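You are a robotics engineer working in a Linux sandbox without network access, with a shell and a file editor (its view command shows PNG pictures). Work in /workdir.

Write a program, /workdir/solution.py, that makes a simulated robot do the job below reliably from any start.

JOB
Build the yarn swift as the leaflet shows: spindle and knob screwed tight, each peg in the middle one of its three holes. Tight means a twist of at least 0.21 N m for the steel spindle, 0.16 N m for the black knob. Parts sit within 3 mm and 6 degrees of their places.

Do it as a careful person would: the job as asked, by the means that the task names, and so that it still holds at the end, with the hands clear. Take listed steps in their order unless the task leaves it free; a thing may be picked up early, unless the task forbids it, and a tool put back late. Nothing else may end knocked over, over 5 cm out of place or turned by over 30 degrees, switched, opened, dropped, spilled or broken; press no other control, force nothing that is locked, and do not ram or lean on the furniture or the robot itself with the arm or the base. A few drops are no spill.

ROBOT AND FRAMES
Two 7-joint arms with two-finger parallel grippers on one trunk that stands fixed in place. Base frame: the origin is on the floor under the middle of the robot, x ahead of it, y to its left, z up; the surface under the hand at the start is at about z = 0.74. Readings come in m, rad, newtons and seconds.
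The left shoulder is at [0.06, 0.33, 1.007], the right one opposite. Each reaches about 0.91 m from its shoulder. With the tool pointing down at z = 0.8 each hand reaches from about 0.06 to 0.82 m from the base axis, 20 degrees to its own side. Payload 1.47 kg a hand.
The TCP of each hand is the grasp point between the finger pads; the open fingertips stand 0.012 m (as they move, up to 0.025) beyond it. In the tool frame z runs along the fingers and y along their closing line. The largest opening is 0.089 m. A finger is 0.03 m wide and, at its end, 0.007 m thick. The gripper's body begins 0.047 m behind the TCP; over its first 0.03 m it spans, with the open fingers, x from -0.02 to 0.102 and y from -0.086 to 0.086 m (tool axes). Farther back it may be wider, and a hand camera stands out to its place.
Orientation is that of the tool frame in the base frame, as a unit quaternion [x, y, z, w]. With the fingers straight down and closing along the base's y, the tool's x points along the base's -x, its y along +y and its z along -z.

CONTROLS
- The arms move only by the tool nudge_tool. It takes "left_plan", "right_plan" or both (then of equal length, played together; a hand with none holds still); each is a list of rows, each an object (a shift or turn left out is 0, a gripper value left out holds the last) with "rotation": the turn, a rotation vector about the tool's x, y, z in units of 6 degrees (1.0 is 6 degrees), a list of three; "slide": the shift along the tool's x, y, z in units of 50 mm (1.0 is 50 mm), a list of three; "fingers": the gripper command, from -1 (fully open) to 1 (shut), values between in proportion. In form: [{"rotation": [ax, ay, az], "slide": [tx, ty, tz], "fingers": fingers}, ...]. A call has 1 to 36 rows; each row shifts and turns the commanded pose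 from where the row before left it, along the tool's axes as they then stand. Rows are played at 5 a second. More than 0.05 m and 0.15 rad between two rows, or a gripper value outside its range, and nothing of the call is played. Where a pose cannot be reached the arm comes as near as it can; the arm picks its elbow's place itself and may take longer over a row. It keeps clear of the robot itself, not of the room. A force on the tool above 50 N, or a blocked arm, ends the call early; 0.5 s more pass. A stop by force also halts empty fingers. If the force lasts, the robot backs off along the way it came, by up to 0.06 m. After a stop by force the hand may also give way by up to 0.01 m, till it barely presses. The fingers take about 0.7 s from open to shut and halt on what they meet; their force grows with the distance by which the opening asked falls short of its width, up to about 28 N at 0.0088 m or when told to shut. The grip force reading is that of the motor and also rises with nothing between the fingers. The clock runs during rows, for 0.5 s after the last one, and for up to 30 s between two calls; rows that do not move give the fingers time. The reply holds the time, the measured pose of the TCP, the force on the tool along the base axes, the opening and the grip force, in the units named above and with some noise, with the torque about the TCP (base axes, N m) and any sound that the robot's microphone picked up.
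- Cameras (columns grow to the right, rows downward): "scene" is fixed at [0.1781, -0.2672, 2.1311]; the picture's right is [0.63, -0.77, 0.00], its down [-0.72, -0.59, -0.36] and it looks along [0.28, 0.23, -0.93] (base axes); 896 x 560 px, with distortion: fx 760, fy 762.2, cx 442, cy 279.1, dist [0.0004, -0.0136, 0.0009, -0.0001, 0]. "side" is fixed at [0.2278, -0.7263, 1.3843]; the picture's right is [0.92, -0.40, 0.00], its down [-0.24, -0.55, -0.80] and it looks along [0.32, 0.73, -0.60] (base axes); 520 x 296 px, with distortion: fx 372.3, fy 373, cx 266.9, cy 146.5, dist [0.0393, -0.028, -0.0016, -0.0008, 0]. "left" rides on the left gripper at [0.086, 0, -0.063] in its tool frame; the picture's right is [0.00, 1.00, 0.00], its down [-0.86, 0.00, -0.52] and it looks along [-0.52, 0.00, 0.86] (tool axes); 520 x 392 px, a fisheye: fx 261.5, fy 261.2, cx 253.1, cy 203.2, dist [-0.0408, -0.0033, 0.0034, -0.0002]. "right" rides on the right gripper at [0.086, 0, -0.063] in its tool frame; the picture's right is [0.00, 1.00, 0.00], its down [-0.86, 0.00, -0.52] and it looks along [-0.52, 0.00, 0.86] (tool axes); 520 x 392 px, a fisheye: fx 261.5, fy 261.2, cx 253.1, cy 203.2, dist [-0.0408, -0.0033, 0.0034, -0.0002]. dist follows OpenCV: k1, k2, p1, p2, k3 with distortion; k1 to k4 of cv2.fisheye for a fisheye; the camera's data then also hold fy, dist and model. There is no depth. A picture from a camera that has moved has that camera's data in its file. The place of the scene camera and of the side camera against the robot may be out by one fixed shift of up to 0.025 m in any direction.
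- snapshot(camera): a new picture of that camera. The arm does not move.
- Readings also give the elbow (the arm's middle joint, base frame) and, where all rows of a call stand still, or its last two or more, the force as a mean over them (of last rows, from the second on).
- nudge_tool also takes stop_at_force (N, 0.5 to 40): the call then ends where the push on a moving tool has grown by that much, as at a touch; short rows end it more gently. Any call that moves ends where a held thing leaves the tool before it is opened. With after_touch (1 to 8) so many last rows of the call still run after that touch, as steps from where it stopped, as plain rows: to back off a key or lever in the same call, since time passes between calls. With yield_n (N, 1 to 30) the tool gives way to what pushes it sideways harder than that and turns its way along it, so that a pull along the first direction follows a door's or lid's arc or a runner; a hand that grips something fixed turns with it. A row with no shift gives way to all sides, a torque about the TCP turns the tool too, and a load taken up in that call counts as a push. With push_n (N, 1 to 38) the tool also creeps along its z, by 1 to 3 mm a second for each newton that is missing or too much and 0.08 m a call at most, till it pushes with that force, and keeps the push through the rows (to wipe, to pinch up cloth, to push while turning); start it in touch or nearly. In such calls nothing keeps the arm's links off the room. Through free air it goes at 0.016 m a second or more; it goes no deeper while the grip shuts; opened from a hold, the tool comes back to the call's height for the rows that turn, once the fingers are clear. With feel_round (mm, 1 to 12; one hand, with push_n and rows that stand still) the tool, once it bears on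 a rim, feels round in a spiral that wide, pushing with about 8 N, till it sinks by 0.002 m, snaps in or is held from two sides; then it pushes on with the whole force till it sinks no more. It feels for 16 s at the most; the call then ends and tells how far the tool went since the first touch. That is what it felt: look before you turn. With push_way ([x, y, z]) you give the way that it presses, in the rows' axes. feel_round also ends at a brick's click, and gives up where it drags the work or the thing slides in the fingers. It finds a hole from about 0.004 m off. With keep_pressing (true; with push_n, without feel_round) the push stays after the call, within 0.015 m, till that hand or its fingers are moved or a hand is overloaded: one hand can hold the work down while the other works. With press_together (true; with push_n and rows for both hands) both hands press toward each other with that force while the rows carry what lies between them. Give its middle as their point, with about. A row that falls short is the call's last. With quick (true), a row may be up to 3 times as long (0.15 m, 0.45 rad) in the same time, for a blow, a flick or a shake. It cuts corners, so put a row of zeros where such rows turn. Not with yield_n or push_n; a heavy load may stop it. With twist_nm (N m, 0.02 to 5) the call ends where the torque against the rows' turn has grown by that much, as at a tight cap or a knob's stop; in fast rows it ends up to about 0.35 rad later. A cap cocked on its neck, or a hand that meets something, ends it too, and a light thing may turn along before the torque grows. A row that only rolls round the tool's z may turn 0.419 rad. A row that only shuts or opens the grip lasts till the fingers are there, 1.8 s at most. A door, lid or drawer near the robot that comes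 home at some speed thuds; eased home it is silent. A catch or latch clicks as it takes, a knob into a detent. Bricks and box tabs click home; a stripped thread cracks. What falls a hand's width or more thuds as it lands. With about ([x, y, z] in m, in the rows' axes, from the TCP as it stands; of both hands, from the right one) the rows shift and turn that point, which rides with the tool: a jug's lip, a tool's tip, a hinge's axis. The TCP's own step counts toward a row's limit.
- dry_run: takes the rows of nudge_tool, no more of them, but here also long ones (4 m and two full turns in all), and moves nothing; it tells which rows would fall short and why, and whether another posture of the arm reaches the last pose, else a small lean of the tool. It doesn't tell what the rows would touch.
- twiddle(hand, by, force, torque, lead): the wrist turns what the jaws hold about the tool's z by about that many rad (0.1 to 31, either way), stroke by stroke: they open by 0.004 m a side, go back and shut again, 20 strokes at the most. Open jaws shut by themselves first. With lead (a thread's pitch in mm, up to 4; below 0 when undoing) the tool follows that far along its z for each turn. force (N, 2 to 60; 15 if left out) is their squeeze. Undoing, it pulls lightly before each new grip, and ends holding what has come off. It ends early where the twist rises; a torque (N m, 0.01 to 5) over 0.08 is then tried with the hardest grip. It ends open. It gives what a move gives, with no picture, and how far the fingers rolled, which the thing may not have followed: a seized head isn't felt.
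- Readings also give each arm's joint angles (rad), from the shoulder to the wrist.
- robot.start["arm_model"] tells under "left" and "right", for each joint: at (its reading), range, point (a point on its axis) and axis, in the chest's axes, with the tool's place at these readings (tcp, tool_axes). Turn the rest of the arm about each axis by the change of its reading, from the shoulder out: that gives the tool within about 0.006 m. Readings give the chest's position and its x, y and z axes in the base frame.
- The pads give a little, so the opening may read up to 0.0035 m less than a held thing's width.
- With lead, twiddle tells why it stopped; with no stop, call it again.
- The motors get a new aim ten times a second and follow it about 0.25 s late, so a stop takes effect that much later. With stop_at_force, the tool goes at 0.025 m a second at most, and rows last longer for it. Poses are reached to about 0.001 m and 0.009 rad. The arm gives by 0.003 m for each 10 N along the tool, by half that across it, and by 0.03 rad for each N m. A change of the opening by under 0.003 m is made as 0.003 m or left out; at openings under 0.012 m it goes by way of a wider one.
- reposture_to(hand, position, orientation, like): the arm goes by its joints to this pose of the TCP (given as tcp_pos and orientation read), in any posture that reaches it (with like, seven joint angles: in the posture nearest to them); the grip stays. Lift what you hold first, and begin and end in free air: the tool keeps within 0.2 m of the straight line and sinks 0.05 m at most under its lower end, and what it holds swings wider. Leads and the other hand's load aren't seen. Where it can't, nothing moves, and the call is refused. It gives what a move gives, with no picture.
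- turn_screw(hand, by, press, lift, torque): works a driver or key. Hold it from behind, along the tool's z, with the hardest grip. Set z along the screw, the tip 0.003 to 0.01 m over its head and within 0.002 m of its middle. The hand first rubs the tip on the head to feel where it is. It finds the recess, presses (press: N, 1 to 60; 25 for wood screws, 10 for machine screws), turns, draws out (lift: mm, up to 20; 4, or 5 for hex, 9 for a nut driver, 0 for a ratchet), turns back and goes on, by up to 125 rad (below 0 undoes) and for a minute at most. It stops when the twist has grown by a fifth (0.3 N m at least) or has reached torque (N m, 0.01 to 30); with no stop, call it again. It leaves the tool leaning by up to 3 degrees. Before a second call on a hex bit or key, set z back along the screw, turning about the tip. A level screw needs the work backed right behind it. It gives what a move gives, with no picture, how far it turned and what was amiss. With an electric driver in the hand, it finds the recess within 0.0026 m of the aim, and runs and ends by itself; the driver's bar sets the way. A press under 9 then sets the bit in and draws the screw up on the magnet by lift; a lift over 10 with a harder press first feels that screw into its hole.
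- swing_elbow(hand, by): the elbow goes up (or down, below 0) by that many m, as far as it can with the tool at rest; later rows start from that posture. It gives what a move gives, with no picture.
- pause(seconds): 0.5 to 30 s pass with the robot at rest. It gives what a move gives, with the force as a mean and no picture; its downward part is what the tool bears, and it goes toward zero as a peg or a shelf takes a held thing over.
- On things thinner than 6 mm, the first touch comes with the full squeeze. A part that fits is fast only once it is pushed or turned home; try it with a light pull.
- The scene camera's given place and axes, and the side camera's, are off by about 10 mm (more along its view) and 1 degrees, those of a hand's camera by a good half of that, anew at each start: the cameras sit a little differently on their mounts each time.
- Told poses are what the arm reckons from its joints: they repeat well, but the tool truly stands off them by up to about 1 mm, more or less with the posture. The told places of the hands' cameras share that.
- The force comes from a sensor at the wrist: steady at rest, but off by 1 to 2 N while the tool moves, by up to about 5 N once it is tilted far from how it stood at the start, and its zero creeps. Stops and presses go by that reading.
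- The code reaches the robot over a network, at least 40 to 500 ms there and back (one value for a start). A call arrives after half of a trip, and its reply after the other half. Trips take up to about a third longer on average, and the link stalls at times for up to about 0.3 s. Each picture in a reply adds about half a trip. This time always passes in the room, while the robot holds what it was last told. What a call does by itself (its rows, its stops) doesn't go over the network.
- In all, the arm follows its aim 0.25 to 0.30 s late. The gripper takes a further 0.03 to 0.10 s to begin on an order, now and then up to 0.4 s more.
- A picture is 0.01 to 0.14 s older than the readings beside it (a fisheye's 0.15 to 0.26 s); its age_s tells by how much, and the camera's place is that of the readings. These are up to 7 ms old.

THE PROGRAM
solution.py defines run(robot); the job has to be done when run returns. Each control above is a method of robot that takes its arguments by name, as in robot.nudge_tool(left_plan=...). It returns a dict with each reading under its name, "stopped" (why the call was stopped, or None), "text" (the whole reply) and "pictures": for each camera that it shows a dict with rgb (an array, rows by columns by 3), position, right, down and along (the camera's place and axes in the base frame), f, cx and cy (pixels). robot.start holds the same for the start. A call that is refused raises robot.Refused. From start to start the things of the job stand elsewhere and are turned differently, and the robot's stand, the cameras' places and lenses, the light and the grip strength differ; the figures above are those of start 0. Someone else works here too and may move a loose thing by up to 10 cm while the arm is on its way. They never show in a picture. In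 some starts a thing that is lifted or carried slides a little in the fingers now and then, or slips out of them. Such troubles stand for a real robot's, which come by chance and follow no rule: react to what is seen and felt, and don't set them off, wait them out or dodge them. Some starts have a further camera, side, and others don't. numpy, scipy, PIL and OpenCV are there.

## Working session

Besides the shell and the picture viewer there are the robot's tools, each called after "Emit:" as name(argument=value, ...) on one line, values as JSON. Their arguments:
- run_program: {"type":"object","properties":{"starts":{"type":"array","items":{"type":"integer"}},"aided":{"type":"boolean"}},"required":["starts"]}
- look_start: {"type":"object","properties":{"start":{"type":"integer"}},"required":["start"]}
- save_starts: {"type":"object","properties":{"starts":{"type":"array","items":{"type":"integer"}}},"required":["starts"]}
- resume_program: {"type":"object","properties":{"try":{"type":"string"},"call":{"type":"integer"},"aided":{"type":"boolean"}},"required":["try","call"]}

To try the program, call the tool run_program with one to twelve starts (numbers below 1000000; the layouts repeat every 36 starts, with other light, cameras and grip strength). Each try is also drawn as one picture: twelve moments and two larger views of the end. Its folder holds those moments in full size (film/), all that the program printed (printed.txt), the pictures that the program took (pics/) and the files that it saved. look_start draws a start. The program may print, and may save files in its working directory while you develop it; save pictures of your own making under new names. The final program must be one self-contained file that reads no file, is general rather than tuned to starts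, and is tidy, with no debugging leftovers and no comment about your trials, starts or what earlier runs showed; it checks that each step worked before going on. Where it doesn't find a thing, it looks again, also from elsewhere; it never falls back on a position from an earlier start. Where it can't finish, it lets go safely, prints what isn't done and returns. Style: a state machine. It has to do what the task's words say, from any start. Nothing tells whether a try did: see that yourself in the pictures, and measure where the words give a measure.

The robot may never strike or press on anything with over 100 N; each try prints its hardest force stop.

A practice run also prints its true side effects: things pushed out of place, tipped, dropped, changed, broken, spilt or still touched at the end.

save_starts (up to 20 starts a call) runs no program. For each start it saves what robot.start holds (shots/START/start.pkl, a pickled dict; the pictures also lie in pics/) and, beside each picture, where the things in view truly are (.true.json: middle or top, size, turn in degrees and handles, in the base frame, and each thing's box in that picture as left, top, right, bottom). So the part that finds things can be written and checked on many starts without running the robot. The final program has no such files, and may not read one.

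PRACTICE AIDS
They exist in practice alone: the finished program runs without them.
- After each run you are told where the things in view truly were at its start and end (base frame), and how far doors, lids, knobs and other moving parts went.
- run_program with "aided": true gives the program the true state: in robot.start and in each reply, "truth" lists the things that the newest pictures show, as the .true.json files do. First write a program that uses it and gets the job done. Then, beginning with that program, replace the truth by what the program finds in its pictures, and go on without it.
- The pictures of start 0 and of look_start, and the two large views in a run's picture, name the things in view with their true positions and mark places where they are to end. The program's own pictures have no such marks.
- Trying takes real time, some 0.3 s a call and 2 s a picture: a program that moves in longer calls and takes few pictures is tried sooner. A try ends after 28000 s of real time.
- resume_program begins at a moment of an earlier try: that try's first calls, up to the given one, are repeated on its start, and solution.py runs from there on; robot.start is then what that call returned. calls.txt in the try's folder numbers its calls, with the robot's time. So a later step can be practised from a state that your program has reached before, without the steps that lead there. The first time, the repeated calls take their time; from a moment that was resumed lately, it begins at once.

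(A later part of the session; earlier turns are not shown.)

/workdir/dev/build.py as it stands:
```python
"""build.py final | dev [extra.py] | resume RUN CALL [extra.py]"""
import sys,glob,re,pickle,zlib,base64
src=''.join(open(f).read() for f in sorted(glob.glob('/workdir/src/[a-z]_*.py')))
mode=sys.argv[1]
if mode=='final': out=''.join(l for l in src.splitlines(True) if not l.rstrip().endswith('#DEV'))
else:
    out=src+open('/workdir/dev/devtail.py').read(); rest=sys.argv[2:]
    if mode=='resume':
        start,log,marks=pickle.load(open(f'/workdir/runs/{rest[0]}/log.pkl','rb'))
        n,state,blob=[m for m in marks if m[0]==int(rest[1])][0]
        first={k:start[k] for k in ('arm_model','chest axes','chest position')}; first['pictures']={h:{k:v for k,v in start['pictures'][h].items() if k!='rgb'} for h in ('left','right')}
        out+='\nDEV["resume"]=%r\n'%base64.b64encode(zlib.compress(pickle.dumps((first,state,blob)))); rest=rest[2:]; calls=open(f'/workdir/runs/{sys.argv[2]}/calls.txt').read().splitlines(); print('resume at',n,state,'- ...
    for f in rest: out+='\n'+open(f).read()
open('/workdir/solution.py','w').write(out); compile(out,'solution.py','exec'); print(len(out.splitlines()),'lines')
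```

```bash
cd /workdir; python3 dev/build.py final; python3 tmp/unused.py; cp solution.py tmp/final_v4.py; grep -n -E "note\(|DEV|truth|open\(" solution.py | head; awk 'length>135' solution.py | wc -l; sed -n 1,60p solution.py
```

```text
2594 lines
never read: ['_', '__bool__']
undefined: []
long lines []
[]
['# Poses (4 x 4 matrices)', '# Shapes', "# Each part's origin is the middle of its underside as it sits in the finished swift.", '# The ways in which each part can lie; the first is the usual one.', '# Pictures', "# The materials against which a part's outline cannot be made out.", "# Fitting a part's outline to pictures", "# Dark side faces merge with their shadows, so the top face's border is used as well.", '# Searching the table', '# The arms', '# Ways to hold the parts', '# Planning', '# The job and the table', '# A cross has the same outline after each quarter turn, so one that roughly fits has made none.', '# Skills', "# Camera places, headings and tilts for the left hand; the right hand's are their mirror images.", '# The arm gives while it grips, so the way back is reckoned once the fingers are open.', '# The state machine', '# A fit or a plan that is left without data counts as a mishap too.', '# The knob drags an arm round over the holding hand, which therefore leaves backward rather than upward.']
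0
"""Builds the yarn swift: feet, spindle, spacer, rings, arms, knob and pegs, in the leaflet's order.

The hand cameras are calibrated on the parts themselves and every part is located by fitting its
outline. Grasps and paths are checked against a model of the table top. A state machine runs the
steps; each step looks before it grips, checks its result, and is taken up again after a mishap.
"""
import itertools
from collections import Counter
from dataclasses import dataclass
from enum import Enum, auto
from functools import cached_property, lru_cache

import cv2
import numpy as np
from scipy.ndimage import map_coordinates
from scipy.spatial import cKDTree
from scipy.spatial.transform import Rotation

MM = 0.001
DEG = np.pi / 180
TABLE = 0.740
UP = np.array([0.0, 0.0, 1.0])
HANDS = ("left", "right")
SIDE = {"left": 1.0, "right": -1.0}
OTHER = {"left": "right", "right": "left"}
WIDEST = 0.0888
PITCH = 1.25 * MM


# ---------------------------------------------------------------------------------------------
# Poses (4 x 4 matrices)
# ---------------------------------------------------------------------------------------------

def pose(rotation=None, place=(0, 0, 0)):
    result = np.eye(4)
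    if rotation is not None:
        result[:3, :3] = rotation
    result[:3, 3] = place
    return result


def shift(x=0.0, y=0.0, z=0.0):
    return pose(place=(x, y, z))


def turn(x=0.0, y=0.0, z=0.0):
    """The pose that turns by the rotation vector (x, y, z)."""
    return pose(cv2.Rodrigues(np.array([x, y, z], float))[0])


def inverse(a):
    return pose(a[:3, :3].T, -a[:3, :3].T @ a[:3, 3])


def apply(a, points):
    return np.asarray(points, float) @ a[:3, :3].T + a[:3, 3]


def moved(a, step):
    """The pose shifted along the base axes."""
```

Emit:
run_program(starts=[137,138,139,140,141,142,143,144,145,146,147,148])

```text
start 137: the program ran to its end; ended at 1152 s after 480 calls; force stops 0; side effects: none; picture: runs/064_start137/film.png
truly, at the start (base frame, m): beech foot middle [0.398, 0.236, 0.753], turned 112.0 degrees; walnut foot middle [0.603, 0.07, 0.753], turned 104.0 degrees; beech arm middle [0.488, 0.334, 0.749], turned -88.0 degrees; walnut arm middle [0.415, -0.076, 0.749], turned 127.0 degrees; wooden spacer middle [0.602, -0.093, 0.753], turned 156.0 degrees; brass bearing ring middle [0.748, -0.191, 0.744], turned -124.0 degrees; brass bearing ring middle [0.603, -0.224, 0.744], turned 59.0 degrees; wooden peg middle [0.563, 0.407, 0.798], turned 100.0 degrees; wooden peg middle [0.572, 0.358, 0.798], turned 100.0 degrees; wooden peg middle [0.613, 0.416, 0.798], turned 100.0 degrees; wooden peg middle [0.622, 0.367, 0.798], turned 100.0 degrees; steel spindle middle [0.79, 0.366, 0.751], turned 81.0 degrees; black knob middle [0.487, -0.254, 0.75], turned -129.0 degrees; peg block middle [0.617, 0.391, 0.753], turned -80.0 degrees
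truly, at the end (base frame, m): beech foot middle [0.479, 0.0, 0.753], turned 48.0 degrees; walnut foot middle [0.479, -0.001, 0.753], turned 139.0 degrees; beech arm middle [0.479, 0.0, 0.825], turned 93.0 degrees; walnut arm middle [0.479, 0.0, 0.825], turned -177.0 degrees; wooden spacer middle [0.479, -0.001, 0.795], turned 143.0 degrees; brass bearing ring middle [0.479, 0.0, 0.838], turned -135.0 degrees; brass bearing ring middle [0.479, 0.0, 0.812], turned -39.0 degrees; wooden peg middle [0.486, -0.11, 0.866], turned -146.0 degrees; wooden peg middle [0.472, 0.11, 0.866], turned 79.0 degrees; wooden peg middle [0.589, 0.006, 0.866], turned -57.0 degrees; wooden peg middle [0.369, -0.007, 0.866], turned 168.0 degrees; steel spindle middle [0.479, 0.0, 0.799], turned 9.0 degrees; black knob middle [0.479, 0.0, 0.853], turned -48.0 degrees; peg block middle [0.617, 0.392, 0.753], turned -80.0 degrees; starched round mat middle [0.625, 0.72, 0.788], turned -79.0 degrees
spindle: turned home with 0.24 N m
knob: turned home with 0.29 N m
The swift is built.

start 138: the program ran to its end; ended at 1116 s after 509 calls; force stops 0; side effects: none; picture: runs/064_start138/film.png
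truly, at the start (base frame, m): beech foot middle [0.623, 0.02, 0.753], turned -110.0 degrees; walnut foot middle [0.673, -0.263, 0.753], turned 74.0 degrees; beech arm middle [0.387, 0.102, 0.749], turned 39.0 degrees; walnut arm middle [0.495, -0.27, 0.749], turned -90.0 degrees; wooden spacer middle [0.589, -0.256, 0.753], turned -126.0 degrees; brass bearing ring middle [0.386, -0.316, 0.744], turned -140.0 degrees; brass bearing ring middle [0.411, -0.101, 0.744], turned 37.0 degrees; wooden peg middle [0.592, 0.217, 0.798], turned 92.0 degrees; wooden peg middle [0.594, 0.167, 0.798], turned 92.0 degrees; wooden peg middle [0.642, 0.219, 0.798], turned 92.0 degrees; wooden peg middle [0.644, 0.169, 0.798], turned 92.0 degrees; steel spindle middle [0.741, 0.178, 0.751], turned -44.0 degrees; black knob middle [0.753, -0.223, 0.75], turned 78.0 degrees; starched round mat middle [0.625, 0.52, 0.788], turned -79.0 degrees; drying stand middle [0.625, 0.52, 0.763], turned 90.0 degrees
truly, at the end (base frame, m): beech foot middle [0.552, -0.073, 0.753], turned -134.0 degrees; walnut foot middle [0.552, -0.073, 0.753], turned -44.0 degrees; beech arm middle [0.553, -0.073, 0.825], turned 91.0 degrees; walnut arm middle [0.553, -0.073, 0.825], turned -179.0 degrees; wooden spacer middle [0.553, -0.073, 0.795], turned -151.0 degrees; brass bearing ring middle [0.553, -0.073, 0.838], turned -123.0 degrees; brass bearing ring middle [0.553, -0.073, 0.812], turned -21.0 degrees; wooden peg middle [0.556, -0.183, 0.866], turned -134.0 degrees; wooden peg middle [0.55, 0.038, 0.866], turned -14.0 degrees; wooden peg middle [0.663, -0.07, 0.866], turned -44.0 degrees; wooden peg middle [0.442, -0.076, 0.866], turned -178.0 degrees; steel spindle middle [0.552, -0.073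, 0.799], turned -66.0 degrees; black knob middle [0.552, -0.073, 0.853], turned 117.0 degrees; starched round mat middle [0.625, 0.52, 0.788], turned -79.0 degrees; drying stand middle [0.625, 0.52, 0.763], turned 90.0 degrees
beech foot: the beech foot is not where it was
spindle: turned home with 0.25 N m
knob: turned home with 0.29 N m
The swift is built.

start 139: the program ran to its end; ended at 1063 s after 479 calls; force stops 0; side effects: none; picture: runs/064_start139/film.png
truly, at the start (base frame, m): beech foot middle [0.645, -0.02, 0.753], turned -90.0 degrees; walnut foot middle [0.713, -0.166, 0.753], turned 91.0 degrees; beech arm middle [0.424, 0.027, 0.749], turned 19.0 degrees; walnut arm middle [0.38, -0.217, 0.749], turned 70.0 degrees; wooden spacer middle [0.768, -0.337, 0.753], turned -130.0 degrees; brass bearing ring middle [0.708, -0.004, 0.744], turned -145.0 degrees; brass bearing ring middle [0.627, -0.274, 0.744], turned -119.0 degrees; wooden peg middle [0.487, 0.187, 0.798], turned 95.0 degrees; wooden peg middle [0.491, 0.137, 0.798], turned 95.0 degrees; wooden peg middle [0.537, 0.191, 0.798], turned 95.0 degrees; wooden peg middle [0.541, 0.141, 0.798], turned 95.0 degrees; steel spindle middle [0.755, 0.187, 0.751], turned 48.0 degrees; black knob middle [0.534, -0.308, 0.75], turned -90.0 degrees; peg block middle [0.539, 0.166, 0.753], turned -85.0 degrees
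truly, at the end (base frame, m): beech foot middle [0.523, -0.1, 0.753], turned -171.0 degrees; walnut foot middle [0.523, -0.1, 0.753], turned -80.0 degrees; beech arm middle [0.523, -0.1, 0.825], turned 56.0 degrees; walnut arm middle [0.523, -0.1, 0.825], turned -36.0 degrees; wooden spacer middle [0.523, -0.1, 0.795], turned -156.0 degrees; brass bearing ring middle [0.524, -0.099, 0.838], turned -151.0 degrees; brass bearing ring middle [0.524, -0.099, 0.812], turned 152.0 degrees; wooden peg middle [0.612, -0.164, 0.866], turned -65.0 degrees; wooden peg middle [0.434, -0.035, 0.866], turned 114.0 degrees; wooden peg middle [0.585, -0.009, 0.866], turned 10.0 degrees; wooden peg middle [0.461, -0.191, 0.866], turned -124.0 degrees; steel spindle middle [0.523, -0.1, 0.799], turned -35.0 degrees; black knob middle [0.523, -0.1, 0.853], turned -86.0 degrees; starched round mat middle [0.625, 0.57, 0.788], turned -79.0 degrees; drying stand middle [0.625, 0.57, 0.763], turned 90.0 degrees; peg block middle [0.54, 0.167, 0.753], turned -85.0 degrees
spindle: turned home with 0.27 N m
knob: turned home with 0.29 N m
The swift is built.

start 140: the program ran to its end; ended at 1325 s after 515 calls; force stops 0; side effects: none; picture: runs/064_start140/film.png
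truly, at the start (base frame, m): beech foot middle [0.733, -0.028, 0.753], turned 76.0 degrees; walnut foot middle [0.6, 0.037, 0.753], turned 59.0 degrees; beech arm middle [0.369, 0.09, 0.749], turned -80.0 degrees; walnut arm middle [0.495, -0.22, 0.749], turned -90.0 degrees; wooden spacer middle [0.715, -0.233, 0.753], turned 122.0 degrees; brass bearing ring middle [0.406, -0.232, 0.744], turned 15.0 degrees; brass bearing ring middle [0.696, -0.311, 0.744], turned 80.0 degrees; wooden peg middle [0.59, 0.24, 0.798], turned 84.0 degrees; wooden peg middle [0.585, 0.19, 0.798], turned 84.0 degrees; wooden peg middle [0.64, 0.235, 0.798], turned 84.0 degrees; wooden peg middle [0.635, 0.185, 0.798], turned 84.0 degrees; steel spindle middle [0.756, 0.183, 0.751], turned 34.0 degrees; black knob middle [0.635, -0.357, 0.75], turned 33.0 degrees; starched round mat middle [0.625, 0.57, 0.788], turned -79.0 degrees; drying stand middle [0.625, 0.57, 0.763], turned 90.0 degrees
truly, at the end (base frame, m): beech foot middle [0.53, -0.131, 0.753], turned -63.0 degrees; walnut foot middle [0.531, -0.131, 0.753], turned 26.0 degrees; beech arm middle [0.53, -0.131, 0.825], turned 162.0 degrees; walnut arm middle [0.531, -0.131, 0.825], turned -108.0 degrees; wooden spacer middle [0.531, -0.131, 0.795], turned 45.0 degrees; brass bearing ring middle [0.531, -0.131, 0.812], turned -6.0 degrees; brass bearing ring middle [0.531, -0.131, 0.838], turned 139.0 degrees; wooden peg middle [0.635, -0.164, 0.866], turned -77.0 degrees; wooden peg middle [0.425, -0.098, 0.866], turned 147.0 degrees; wooden peg middle [0.564, -0.027, 0.866], turned 13.0 degrees; wooden peg middle [0.498, -0.235, 0.866], turned -107.0 degrees; steel spindle middle [0.53, -0.131, 0.799], turned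 20.0 degrees; black knob middle [0.53, -0.131, 0.853], turned -171.0 degrees; starched round mat middle [0.625, 0.57, 0.788], turned -79.0 degrees; drying stand middle [0.625, 0.57, 0.763], turned 90.0 degrees; peg block middle [0.637, 0.21, 0.753], turned -96.0 degrees
spindle: turned home with 0.24 N m
knob: its thread has not caught
knob: turned home with 0.29 N m
The swift is built.

start 141: the program ran to its end; ended at 1169 s after 510 calls; force stops 0; side effects: none; picture: runs/064_start141/film.png
truly, at the start (base frame, m): beech foot middle [0.628, 0.109, 0.753], turned 146.0 degrees; walnut foot middle [0.645, -0.154, 0.753], turned -4.0 degrees; beech arm middle [0.409, 0.047, 0.749], turned 82.0 degrees; walnut arm middle [0.484, -0.127, 0.749], turned -92.0 degrees; wooden spacer middle [0.779, -0.263, 0.753], turned 146.0 degrees; brass bearing ring middle [0.587, -0.093, 0.744], turned -162.0 degrees; brass bearing ring middle [0.635, 0.001, 0.744], turned -163.0 degrees; wooden peg middle [0.634, 0.297, 0.798], turned 93.0 degrees; wooden peg middle [0.637, 0.247, 0.798], turned 93.0 degrees; wooden peg middle [0.684, 0.299, 0.798], turned 93.0 degrees; wooden peg middle [0.686, 0.249, 0.798], turned 93.0 degrees; steel spindle middle [0.746, 0.225, 0.799], turned -95.0 degrees; black knob middle [0.624, -0.249, 0.75], turned 92.0 degrees; peg block middle [0.685, 0.274, 0.753], turned -87.0 degrees
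truly, at the end (base frame, m): beech foot middle [0.543, -0.053, 0.753], turned 130.0 degrees; walnut foot middle [0.543, -0.053, 0.753], turned 41.0 degrees; beech arm middle [0.543, -0.052, 0.825], turned -3.0 degrees; walnut arm middle [0.543, -0.052, 0.825], turned -95.0 degrees; wooden spacer middle [0.543, -0.053, 0.795], turned 130.0 degrees; brass bearing ring middle [0.544, -0.053, 0.812], turned 136.0 degrees; brass bearing ring middle [0.544, -0.052, 0.838], turned -161.0 degrees; wooden peg middle [0.534, -0.162, 0.866], turned -155.0 degrees; wooden peg middle [0.553, 0.057, 0.866], turned 70.0 degrees; wooden peg middle [0.654, -0.058, 0.866], turned -62.0 degrees; wooden peg middle [0.434, -0.046, 0.866], turned 177.0 degrees; steel spindle middle [0.543, -0.053, 0.799], turned 148.0 degrees; black knob middle [0.543, -0.053, 0.853], turned 115.0 degrees; starched round mat middle [0.625, 0.62, 0.788], turned -79.0 degrees; peg block middle [0.685, 0.275, 0.753], turned -87.0 degrees
beech foot: stopped in row 10 (right hand): the held thing left the tool; the commanded pose is now the measured one
spindle: turned home with 0.29 N m
knob: turned home with 0.29 N m
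The swift is built.

start 142: the program ran to its end; ended at 1327 s after 517 calls; force stops 0; side effects: none; picture: runs/064_start142/film.png
truly, at the start (base frame, m): beech foot middle [0.687, 0.415, 0.753], turned 174.0 degrees; walnut foot middle [0.583, -0.074, 0.753], turned 80.0 degrees; beech arm middle [0.392, 0.183, 0.749], turned -4.0 degrees; walnut arm middle [0.506, -0.16, 0.749], turned -92.0 degrees; wooden spacer middle [0.705, -0.239, 0.753], turned -80.0 degrees; brass bearing ring middle [0.599, 0.142, 0.744], turned -150.0 degrees; brass bearing ring middle [0.423, -0.091, 0.744], turned -16.0 degrees; wooden peg middle [0.556, 0.304, 0.798], turned 101.0 degrees; wooden peg middle [0.565, 0.255, 0.798], turned 101.0 degrees; wooden peg middle [0.605, 0.314, 0.798], turned 101.0 degrees; wooden peg middle [0.614, 0.265, 0.798], turned 101.0 degrees; steel spindle middle [0.776, 0.334, 0.751], turned -160.0 degrees; black knob middle [0.686, -0.013, 0.75], turned -175.0 degrees; peg block middle [0.61, 0.289, 0.753], turned -79.0 degrees
truly, at the end (base frame, m): beech foot middle [0.482, -0.053, 0.753], turned 33.0 degrees; walnut foot middle [0.482, -0.053, 0.753], turned -56.0 degrees; beech arm middle [0.482, -0.054, 0.825], turned -101.0 degrees; walnut arm middle [0.482, -0.054, 0.825], turned 168.0 degrees; wooden spacer middle [0.482, -0.054, 0.795], turned -35.0 degrees; brass bearing ring middle [0.483, -0.053, 0.812], turned 128.0 degrees; brass bearing ring middle [0.482, -0.053, 0.838], turned -94.0 degrees; wooden peg middle [0.59, -0.077, 0.866], turned -57.0 degrees; wooden peg middle [0.375, -0.03, 0.866], turned 153.0 degrees; wooden peg middle [0.503, 0.054, 0.866], turned 34.0 degrees; wooden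 peg middle [0.461, -0.161, 0.866], turned -101.0 degrees; steel spindle middle [0.482, -0.053, 0.799], turned 48.0 degrees; black knob middle [0.482, -0.053, 0.853], turned 152.0 degrees; peg block middle [0.61, 0.289, 0.753], turned -79.0 degrees; starched round mat middle [0.625, 0.67, 0.788], turned -79.0 degrees; drying stand middle [0.625, 0.67, 0.763], turned 90.0 degrees
spindle: turned home with 0.24 N m
beech arm: stopped in row 7 (left hand): the held thing left the tool; the commanded pose is now the measured one
knob: turned home with 0.29 N m
The swift is built.

start 143: the program ran to its end; ended at 1045 s after 462 calls; force stops 0; side effects: none; picture: runs/064_start143/film.png
truly, at the start (base frame, m): beech foot middle [0.665, 0.094, 0.753], turned -95.0 degrees; walnut foot middle [0.737, -0.013, 0.753], turned -96.0 degrees; beech arm middle [0.334, 0.186, 0.749], turned -58.0 degrees; walnut arm middle [0.519, -0.126, 0.749], turned -4.0 degrees; wooden spacer middle [0.737, -0.256, 0.753], turned -19.0 degrees; brass bearing ring middle [0.747, 0.166, 0.744], turned 4.0 degrees; brass bearing ring middle [0.592, -0.062, 0.744], turned -70.0 degrees; wooden peg middle [0.573, 0.337, 0.798], turned 115.0 degrees; wooden peg middle [0.594, 0.291, 0.798], turned 115.0 degrees; wooden peg middle [0.619, 0.358, 0.798], turned 115.0 degrees; wooden peg middle [0.64, 0.312, 0.798], turned 115.0 degrees; steel spindle middle [0.831, 0.29, 0.751], turned -118.0 degrees; black knob middle [0.676, -0.263, 0.75], turned -142.0 degrees; peg block middle [0.629, 0.335, 0.753], turned -65.0 degrees
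truly, at the end (base frame, m): beech foot middle [0.452, -0.087, 0.753], turned -152.0 degrees; walnut foot middle [0.452, -0.087, 0.753], turned 119.0 degrees; beech arm middle [0.452, -0.087, 0.825], turned -106.0 degrees; walnut arm middle [0.452, -0.087, 0.825], turned -15.0 degrees; wooden spacer middle [0.452, -0.087, 0.795], turned -45.0 degrees; brass bearing ring middle [0.452, -0.087, 0.838], turned 9.0 degrees; brass bearing ring middle [0.452, -0.087, 0.812], turned -140.0 degrees; wooden peg middle [0.558, -0.116, 0.866], turned -61.0 degrees; wooden peg middle [0.346, -0.058, 0.866], turned 135.0 degrees; wooden peg middle [0.484, 0.02, 0.866], turned 13.0 degrees; wooden peg middle [0.421, -0.192, 0.866], turned -134.0 degrees; steel spindle middle [0.452, -0.087, 0.799], turned -45.0 degrees; black knob middle [0.452, -0.087, 0.853], turned -55.0 degrees; peg block middle [0.629, 0.337, 0.753], turned -65.0 degrees; starched round mat middle [0.625, 0.67, 0.788], turned -79.0 degrees
spindle: turned home with 0.29 N m
knob: turned home with 0.29 N m
The swift is built.

start 144: the program ran to its end; ended at 1073 s after 495 calls; force stops 0; side effects: none; picture: runs/064_start144/film.png
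truly, at the start (base frame, m): beech foot middle [0.536, 0.083, 0.753], turned 84.0 degrees; walnut foot middle [0.576, -0.118, 0.753], turned -43.0 degrees; beech arm middle [0.453, 0.344, 0.749], turned 92.0 degrees; walnut arm middle [0.359, 0.085, 0.749], turned -82.0 degrees; wooden spacer middle [0.446, -0.134, 0.753], turned 60.0 degrees; brass bearing ring middle [0.67, -0.304, 0.744], turned -159.0 degrees; brass bearing ring middle [0.713, 0.011, 0.744], turned -55.0 degrees; wooden peg middle [0.563, 0.324, 0.798], turned 67.0 degrees; wooden peg middle [0.544, 0.278, 0.798], turned 67.0 degrees; wooden peg middle [0.61, 0.304, 0.798], turned 67.0 degrees; wooden peg middle [0.59, 0.258, 0.798], turned 67.0 degrees; steel spindle middle [0.765, 0.212, 0.751], turned -73.0 degrees; black knob middle [0.608, -0.398, 0.75], turned 164.0 degrees; peg block middle [0.6, 0.281, 0.753], turned -113.0 degrees
truly, at the end (base frame, m): beech foot middle [0.543, 0.027, 0.753], turned 126.0 degrees; walnut foot middle [0.543, 0.027, 0.753], turned 37.0 degrees; beech arm middle [0.542, 0.027, 0.825], turned 171.0 degrees; walnut arm middle [0.542, 0.027, 0.825], turned -99.0 degrees; wooden spacer middle [0.542, 0.027, 0.795], turned 19.0 degrees; brass bearing ring middle [0.543, 0.027, 0.838], turned -91.0 degrees; brass bearing ring middle [0.543, 0.027, 0.812], turned -112.0 degrees; wooden peg middle [0.559, 0.136, 0.866], turned 21.0 degrees; wooden peg middle [0.526, -0.082, 0.866], turned 155.0 degrees; wooden peg middle [0.651, 0.01, 0.866], turned -70.0 degrees; wooden peg middle [0.434, 0.044, 0.866], turned 81.0 degrees; steel spindle middle [0.543, 0.027, 0.799], turned -107.0 degrees; black knob middle [0.543, 0.027, 0.853], turned -150.0 degrees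; peg block middle [0.599, 0.282, 0.753], turned -113.0 degrees; starched round mat middle [0.625, 0.62, 0.788], turned -79.0 degrees; drying stand middle [0.625, 0.62, 0.763], turned 90.0 degrees
spindle: turned home with 0.29 N m
knob: turned home with 0.27 N m
The swift is built.

start 145: the program ran to its end; ended at 1089 s after 491 calls; force stops 0; side effects: none; picture: runs/064_start145/film.png
truly, at the start (base frame, m): beech foot middle [0.702, -0.083, 0.753], turned -75.0 degrees; walnut foot middle [0.534, 0.129, 0.753], turned 54.0 degrees; beech arm middle [0.482, 0.463, 0.749], turned -177.0 degrees; walnut arm middle [0.409, -0.017, 0.749], turned -177.0 degrees; wooden spacer middle [0.723, 0.178, 0.753], turned 39.0 degrees; brass bearing ring middle [0.542, -0.184, 0.744], turned -145.0 degrees; brass bearing ring middle [0.418, -0.194, 0.744], turned -107.0 degrees; wooden peg middle [0.543, 0.328, 0.798], turned 107.0 degrees; wooden peg middle [0.558, 0.28, 0.798], turned 107.0 degrees; wooden peg middle [0.591, 0.343, 0.798], turned 107.0 degrees; wooden peg middle [0.605, 0.295, 0.798], turned 107.0 degrees; steel spindle middle [0.756, 0.416, 0.751], turned -78.0 degrees; black knob middle [0.553, -0.261, 0.75], turned 56.0 degrees; peg block middle [0.598, 0.319, 0.753], turned -73.0 degrees
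truly, at the end (base frame, m): beech foot middle [0.545, -0.024, 0.753], turned -155.0 degrees; walnut foot middle [0.545, -0.024, 0.753], turned -64.0 degrees; beech arm middle [0.545, -0.024, 0.825], turned 72.0 degrees; walnut arm middle [0.545, -0.024, 0.825], turned -20.0 degrees; wooden spacer middle [0.545, -0.025, 0.795], turned -45.0 degrees; brass bearing ring middle [0.545, -0.024, 0.812], turned 145.0 degrees; brass bearing ring middle [0.545, -0.024, 0.838], turned -52.0 degrees; wooden peg middle [0.648, -0.061, 0.866], turned -65.0 degrees; wooden peg middle [0.442, 0.013, 0.866], turned 145.0 degrees; wooden peg middle [0.58, 0.081, 0.866], turned 27.0 degrees; wooden peg middle [0.511, -0.128, 0.866], turned -109.0 degrees; steel spindle middle [0.545, -0.024, 0.799], turned -44.0 degrees; black knob middle [0.545, -0.024, 0.853], turned 52.0 degrees; peg block middle [0.598, 0.319, 0.753], turned -73.0 degrees; starched round mat middle [0.625, 0.72, 0.788], turned -79.0 degrees
beech foot: the beech foot is not where it was
spindle: turned home with 0.29 N m
knob: turned home with 0.29 N m
The swift is built.

start 146: the program ran to its end; ended at 1339 s after 556 calls; force stops 0; side effects: none; picture: runs/064_start146/film.png
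truly, at the start (base frame, m): beech foot middle [0.667, -0.077, 0.753], turned 138.0 degrees; walnut foot middle [0.75, -0.417, 0.753], turned 18.0 degrees; beech arm middle [0.465, 0.116, 0.749], turned 108.0 degrees; walnut arm middle [0.385, -0.143, 0.749], turned -14.0 degrees; wooden spacer middle [0.643, -0.195, 0.753], turned 60.0 degrees; brass bearing ring middle [0.63, -0.299, 0.744], turned 8.0 degrees; brass bearing ring middle [0.492, -0.359, 0.744], turned -158.0 degrees; wooden peg middle [0.595, 0.18, 0.798], turned 90.0 degrees; wooden peg middle [0.595, 0.13, 0.798], turned 90.0 degrees; wooden peg middle [0.645, 0.18, 0.798], turned 90.0 degrees; wooden peg middle [0.645, 0.13, 0.798], turned 90.0 degrees; steel spindle middle [0.753, 0.165, 0.751], turned 146.0 degrees; black knob middle [0.523, -0.264, 0.75], turned -79.0 degrees; starched round mat middle [0.625, 0.52, 0.788], turned -79.0 degrees; drying stand middle [0.625, 0.52, 0.763], turned 90.0 degrees
truly, at the end (base frame, m): beech foot middle [0.48, -0.064, 0.753], turned -145.0 degrees; walnut foot middle [0.48, -0.064, 0.753], turned -55.0 degrees; beech arm middle [0.48, -0.064, 0.825], turned 81.0 degrees; walnut arm middle [0.48, -0.064, 0.825], turned -10.0 degrees; wooden spacer middle [0.48, -0.064, 0.795], turned 26.0 degrees; brass bearing ring middle [0.48, -0.064, 0.812], turned 52.0 degrees; brass bearing ring middle [0.48, -0.063, 0.838], turned -104.0 degrees; wooden peg middle [0.589, -0.084, 0.866], turned -56.0 degrees; wooden peg middle [0.372, -0.044, 0.866], turned 154.0 degrees; wooden peg middle [0.497, 0.046, 0.866], turned 36.0 degrees; wooden peg middle [0.463, -0.173, 0.866], turned -98.0 degrees; steel spindle middle [0.48, -0.064, 0.799], turned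 -39.0 degrees; black knob middle [0.48, -0.064, 0.853], turned -123.0 degrees; starched round mat middle [0.625, 0.52, 0.788], turned -79.0 degrees; drying stand middle [0.625, 0.52, 0.763], turned 90.0 degrees
spindle: turned home with 0.26 N m
lower ring: stopped in row 4 (right hand): the held thing left the tool; the commanded pose is now the measured one
knob: turned home with 0.29 N m
The swift is built.

start 147: the program ran to its end; ended at 1286 s after 501 calls; force stops 0; side effects: none; picture: runs/064_start147/film.png
truly, at the start (base frame, m): beech foot middle [0.607, 0.022, 0.753], turned 148.0 degrees; walnut foot middle [0.621, -0.109, 0.753], turned 14.0 degrees; beech arm middle [0.423, 0.133, 0.749], turned -83.0 degrees; walnut arm middle [0.56, -0.288, 0.749], turned 174.0 degrees; wooden spacer middle [0.733, -0.193, 0.753], turned 168.0 degrees; brass bearing ring middle [0.671, -0.389, 0.744], turned 9.0 degrees; brass bearing ring middle [0.383, -0.108, 0.744], turned -80.0 degrees; wooden peg middle [0.621, 0.239, 0.798], turned 104.0 degrees; wooden peg middle [0.633, 0.191, 0.798], turned 104.0 degrees; wooden peg middle [0.67, 0.251, 0.798], turned 104.0 degrees; wooden peg middle [0.682, 0.202, 0.798], turned 104.0 degrees; steel spindle middle [0.833, 0.262, 0.751], turned -58.0 degrees; black knob middle [0.758, 0.006, 0.75], turned -108.0 degrees; starched round mat middle [0.675, 0.57, 0.788], turned -79.0 degrees; drying stand middle [0.675, 0.57, 0.763], turned 90.0 degrees
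truly, at the end (base frame, m): beech foot middle [0.519, -0.022, 0.753], turned -159.0 degrees; walnut foot middle [0.518, -0.022, 0.753], turned -69.0 degrees; beech arm middle [0.518, -0.022, 0.825], turned -112.0 degrees; walnut arm middle [0.518, -0.022, 0.825], turned 156.0 degrees; wooden spacer middle [0.519, -0.022, 0.795], turned 151.0 degrees; brass bearing ring middle [0.519, -0.021, 0.838], turned 77.0 degrees; brass bearing ring middle [0.519, -0.021, 0.812], turned -129.0 degrees; wooden peg middle [0.619, -0.066, 0.866], turned -55.0 degrees; wooden peg middle [0.417, 0.023, 0.866], turned 141.0 degrees; wooden peg middle [0.56, 0.08, 0.866], turned 22.0 degrees; wooden peg middle [0.476, -0.124, 0.866], turned -112.0 degrees; steel spindle middle [0.519, -0.022, 0.799], turned -47.0 degrees; black knob middle [0.519, -0.022, 0.853], turned -45.0 degrees; starched round mat middle [0.675, 0.57, 0.788], turned -79.0 degrees; drying stand middle [0.675, 0.57, 0.763], turned 90.0 degrees
spindle: turned home with 0.29 N m
knob: turned home with 0.25 N m
The swift is built.

start 148: the program ran to its end; ended at 1337 s after 576 calls; force stops 0; side effects: none; picture: runs/064_start148/film.png
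truly, at the start (base frame, m): beech foot middle [0.586, 0.047, 0.753], turned 8.0 degrees; walnut foot middle [0.645, -0.199, 0.753], turned 6.0 degrees; beech arm middle [0.337, 0.168, 0.749], turned 66.0 degrees; walnut arm middle [0.472, -0.257, 0.749], turned -100.0 degrees; wooden spacer middle [0.556, -0.33, 0.753], turned 135.0 degrees; brass bearing ring middle [0.556, -0.264, 0.744], turned -146.0 degrees; brass bearing ring middle [0.682, -0.048, 0.744], turned 123.0 degrees; wooden peg middle [0.621, 0.243, 0.798], turned 92.0 degrees; wooden peg middle [0.622, 0.193, 0.798], turned 92.0 degrees; wooden peg middle [0.671, 0.244, 0.798], turned 92.0 degrees; wooden peg middle [0.672, 0.194, 0.798], turned 92.0 degrees; steel spindle middle [0.715, 0.126, 0.751], turned -36.0 degrees; black knob middle [0.662, -0.325, 0.75], turned -149.0 degrees; peg block middle [0.671, 0.219, 0.753], turned -88.0 degrees; starched round mat middle [0.625, 0.57, 0.788], turned -79.0 degrees; drying stand middle [0.625, 0.57, 0.763], turned 90.0 degrees
truly, at the end (base frame, m): beech foot middle [0.527, -0.034, 0.753], turned 49.0 degrees; walnut foot middle [0.527, -0.034, 0.753], turned -40.0 degrees; beech arm middle [0.527, -0.034, 0.825], turned 94.0 degrees; walnut arm middle [0.527, -0.034, 0.825], turned -175.0 degrees; wooden spacer middle [0.527, -0.034, 0.795], turned 162.0 degrees; brass bearing ring middle [0.527, -0.034, 0.838], turned -170.0 degrees; brass bearing ring middle [0.527, -0.034, 0.812], turned 92.0 degrees; wooden peg middle [0.535, -0.143, 0.866], turned -131.0 degrees; wooden peg middle [0.519, 0.076, 0.866], turned 79.0 degrees; wooden peg middle [0.636, -0.024, 0.866], turned -42.0 degrees; wooden peg middle [0.418, -0.044, 0.866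], turned -175.0 degrees; steel spindle middle [0.527, -0.034, 0.799], turned -20.0 degrees; black knob middle [0.527, -0.034, 0.853], turned -125.0 degrees; starched round mat middle [0.625, 0.57, 0.788], turned -79.0 degrees; drying stand middle [0.625, 0.57, 0.763], turned 90.0 degrees
spindle: the hand touched something on its way down
spindle: turned home with 0.26 N m
knob: turned home with 0.29 N m
The swift is built.
```

View /workdir/runs/064_start148/film.png

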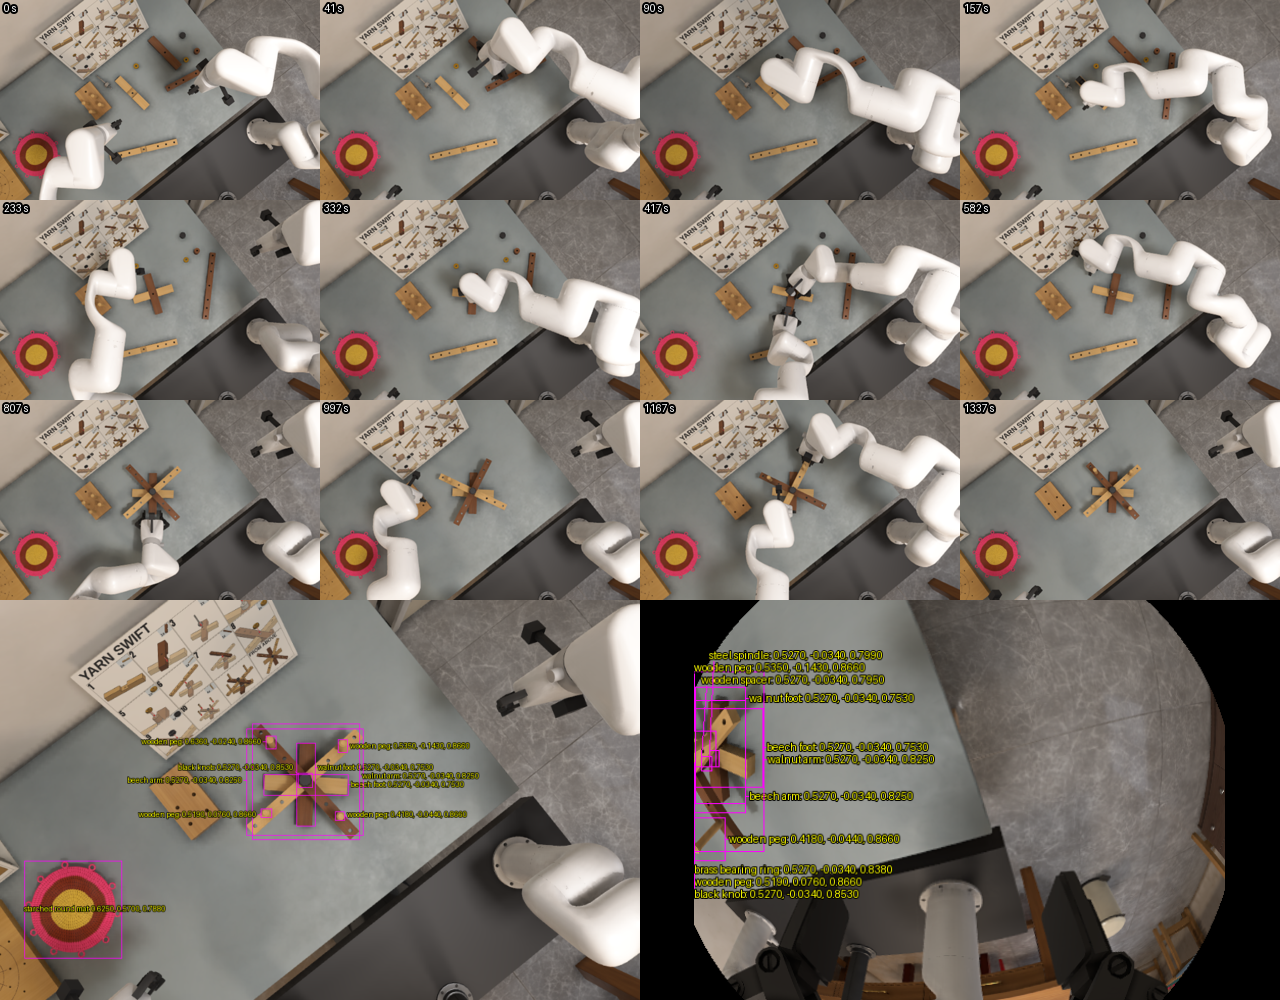

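```bash
cd /workdir; ls runs/064_start148; cmp solution.py tmp/final_v4.py && echo same; head -c 1200 runs/064_start148/calls.txt; echo; for d in runs/064_start*; do echo $d $(grep -c . $d/calls.txt) $(grep -i -c -E "thud|crack" $d/calls.txt); done
```

```text
calls.txt
film
film.png
pics
printed.txt
solution.py
same
1 3.5 s reposture_to
2 7.1 s reposture_to
3 7.9 s nudge_tool
4 9.4 s reposture_to
5 10.4 s pause
6 10.5 s snapshot
7 13.8 s reposture_to
8 14.9 s pause
9 14.9 s snapshot
10 19.8 s reposture_to
11 20.9 s pause
12 21.0 s snapshot
13 23.3 s reposture_to
14 24.3 s pause
15 24.4 s snapshot
16 28.2 s reposture_to
17 29.0 s nudge_tool
18 30.6 s reposture_to
19 31.7 s pause
20 31.8 s snapshot
21 35.1 s reposture_to
22 36.1 s pause
23 36.2 s snapshot
24 41.1 s reposture_to
25 42.2 s pause
26 42.3 s snapshot
27 44.5 s reposture_to
28 45.6 s pause
29 45.7 s snapshot
30 49.5 s reposture_to
31 62.9 s nudge_tool
32 64.3 s reposture_to
33 65.4 s pause
34 65.5 s snapshot
35 68.7 s reposture_to
36 69.8 s pause
37 69.9 s snapshot
38 74.8 s reposture_to
39 75.9 s pause
40 75.9 s snapshot
41 78.2 s reposture_to
42 79.3 s pause
43 79.4 s snapshot
44 83.2 s reposture_to
45 84.0 s nudge_tool
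46 85.6 s reposture_to
47 86.7 s pause
48 86.8 s snapshot
49 90.0 s reposture_to
50 91.1 s pause
51 91.1 s snapshot
52 96.0 s reposture_to
53 97.1 s pause
54 97.2 s snapshot
55 99.4 s reposture_to
56 100.5 s pause
57 100.6 s snapshot
58 104.4 s reposture_to
59 112.2 s nudge_tool
60 112.2 s snapshot
61 116.6 s nudge_t
runs/064_start137 480 0
runs/064_start138 509 0
runs/064_start139 479 0
runs/064_start140 515 0
runs/064_start141 510 0
runs/064_start142 517 0
runs/064_start143 462 0
runs/064_start144 495 0
runs/064_start145 491 0
runs/064_start146 556 0
runs/064_start147 501 0
runs/064_start148 576 0
```

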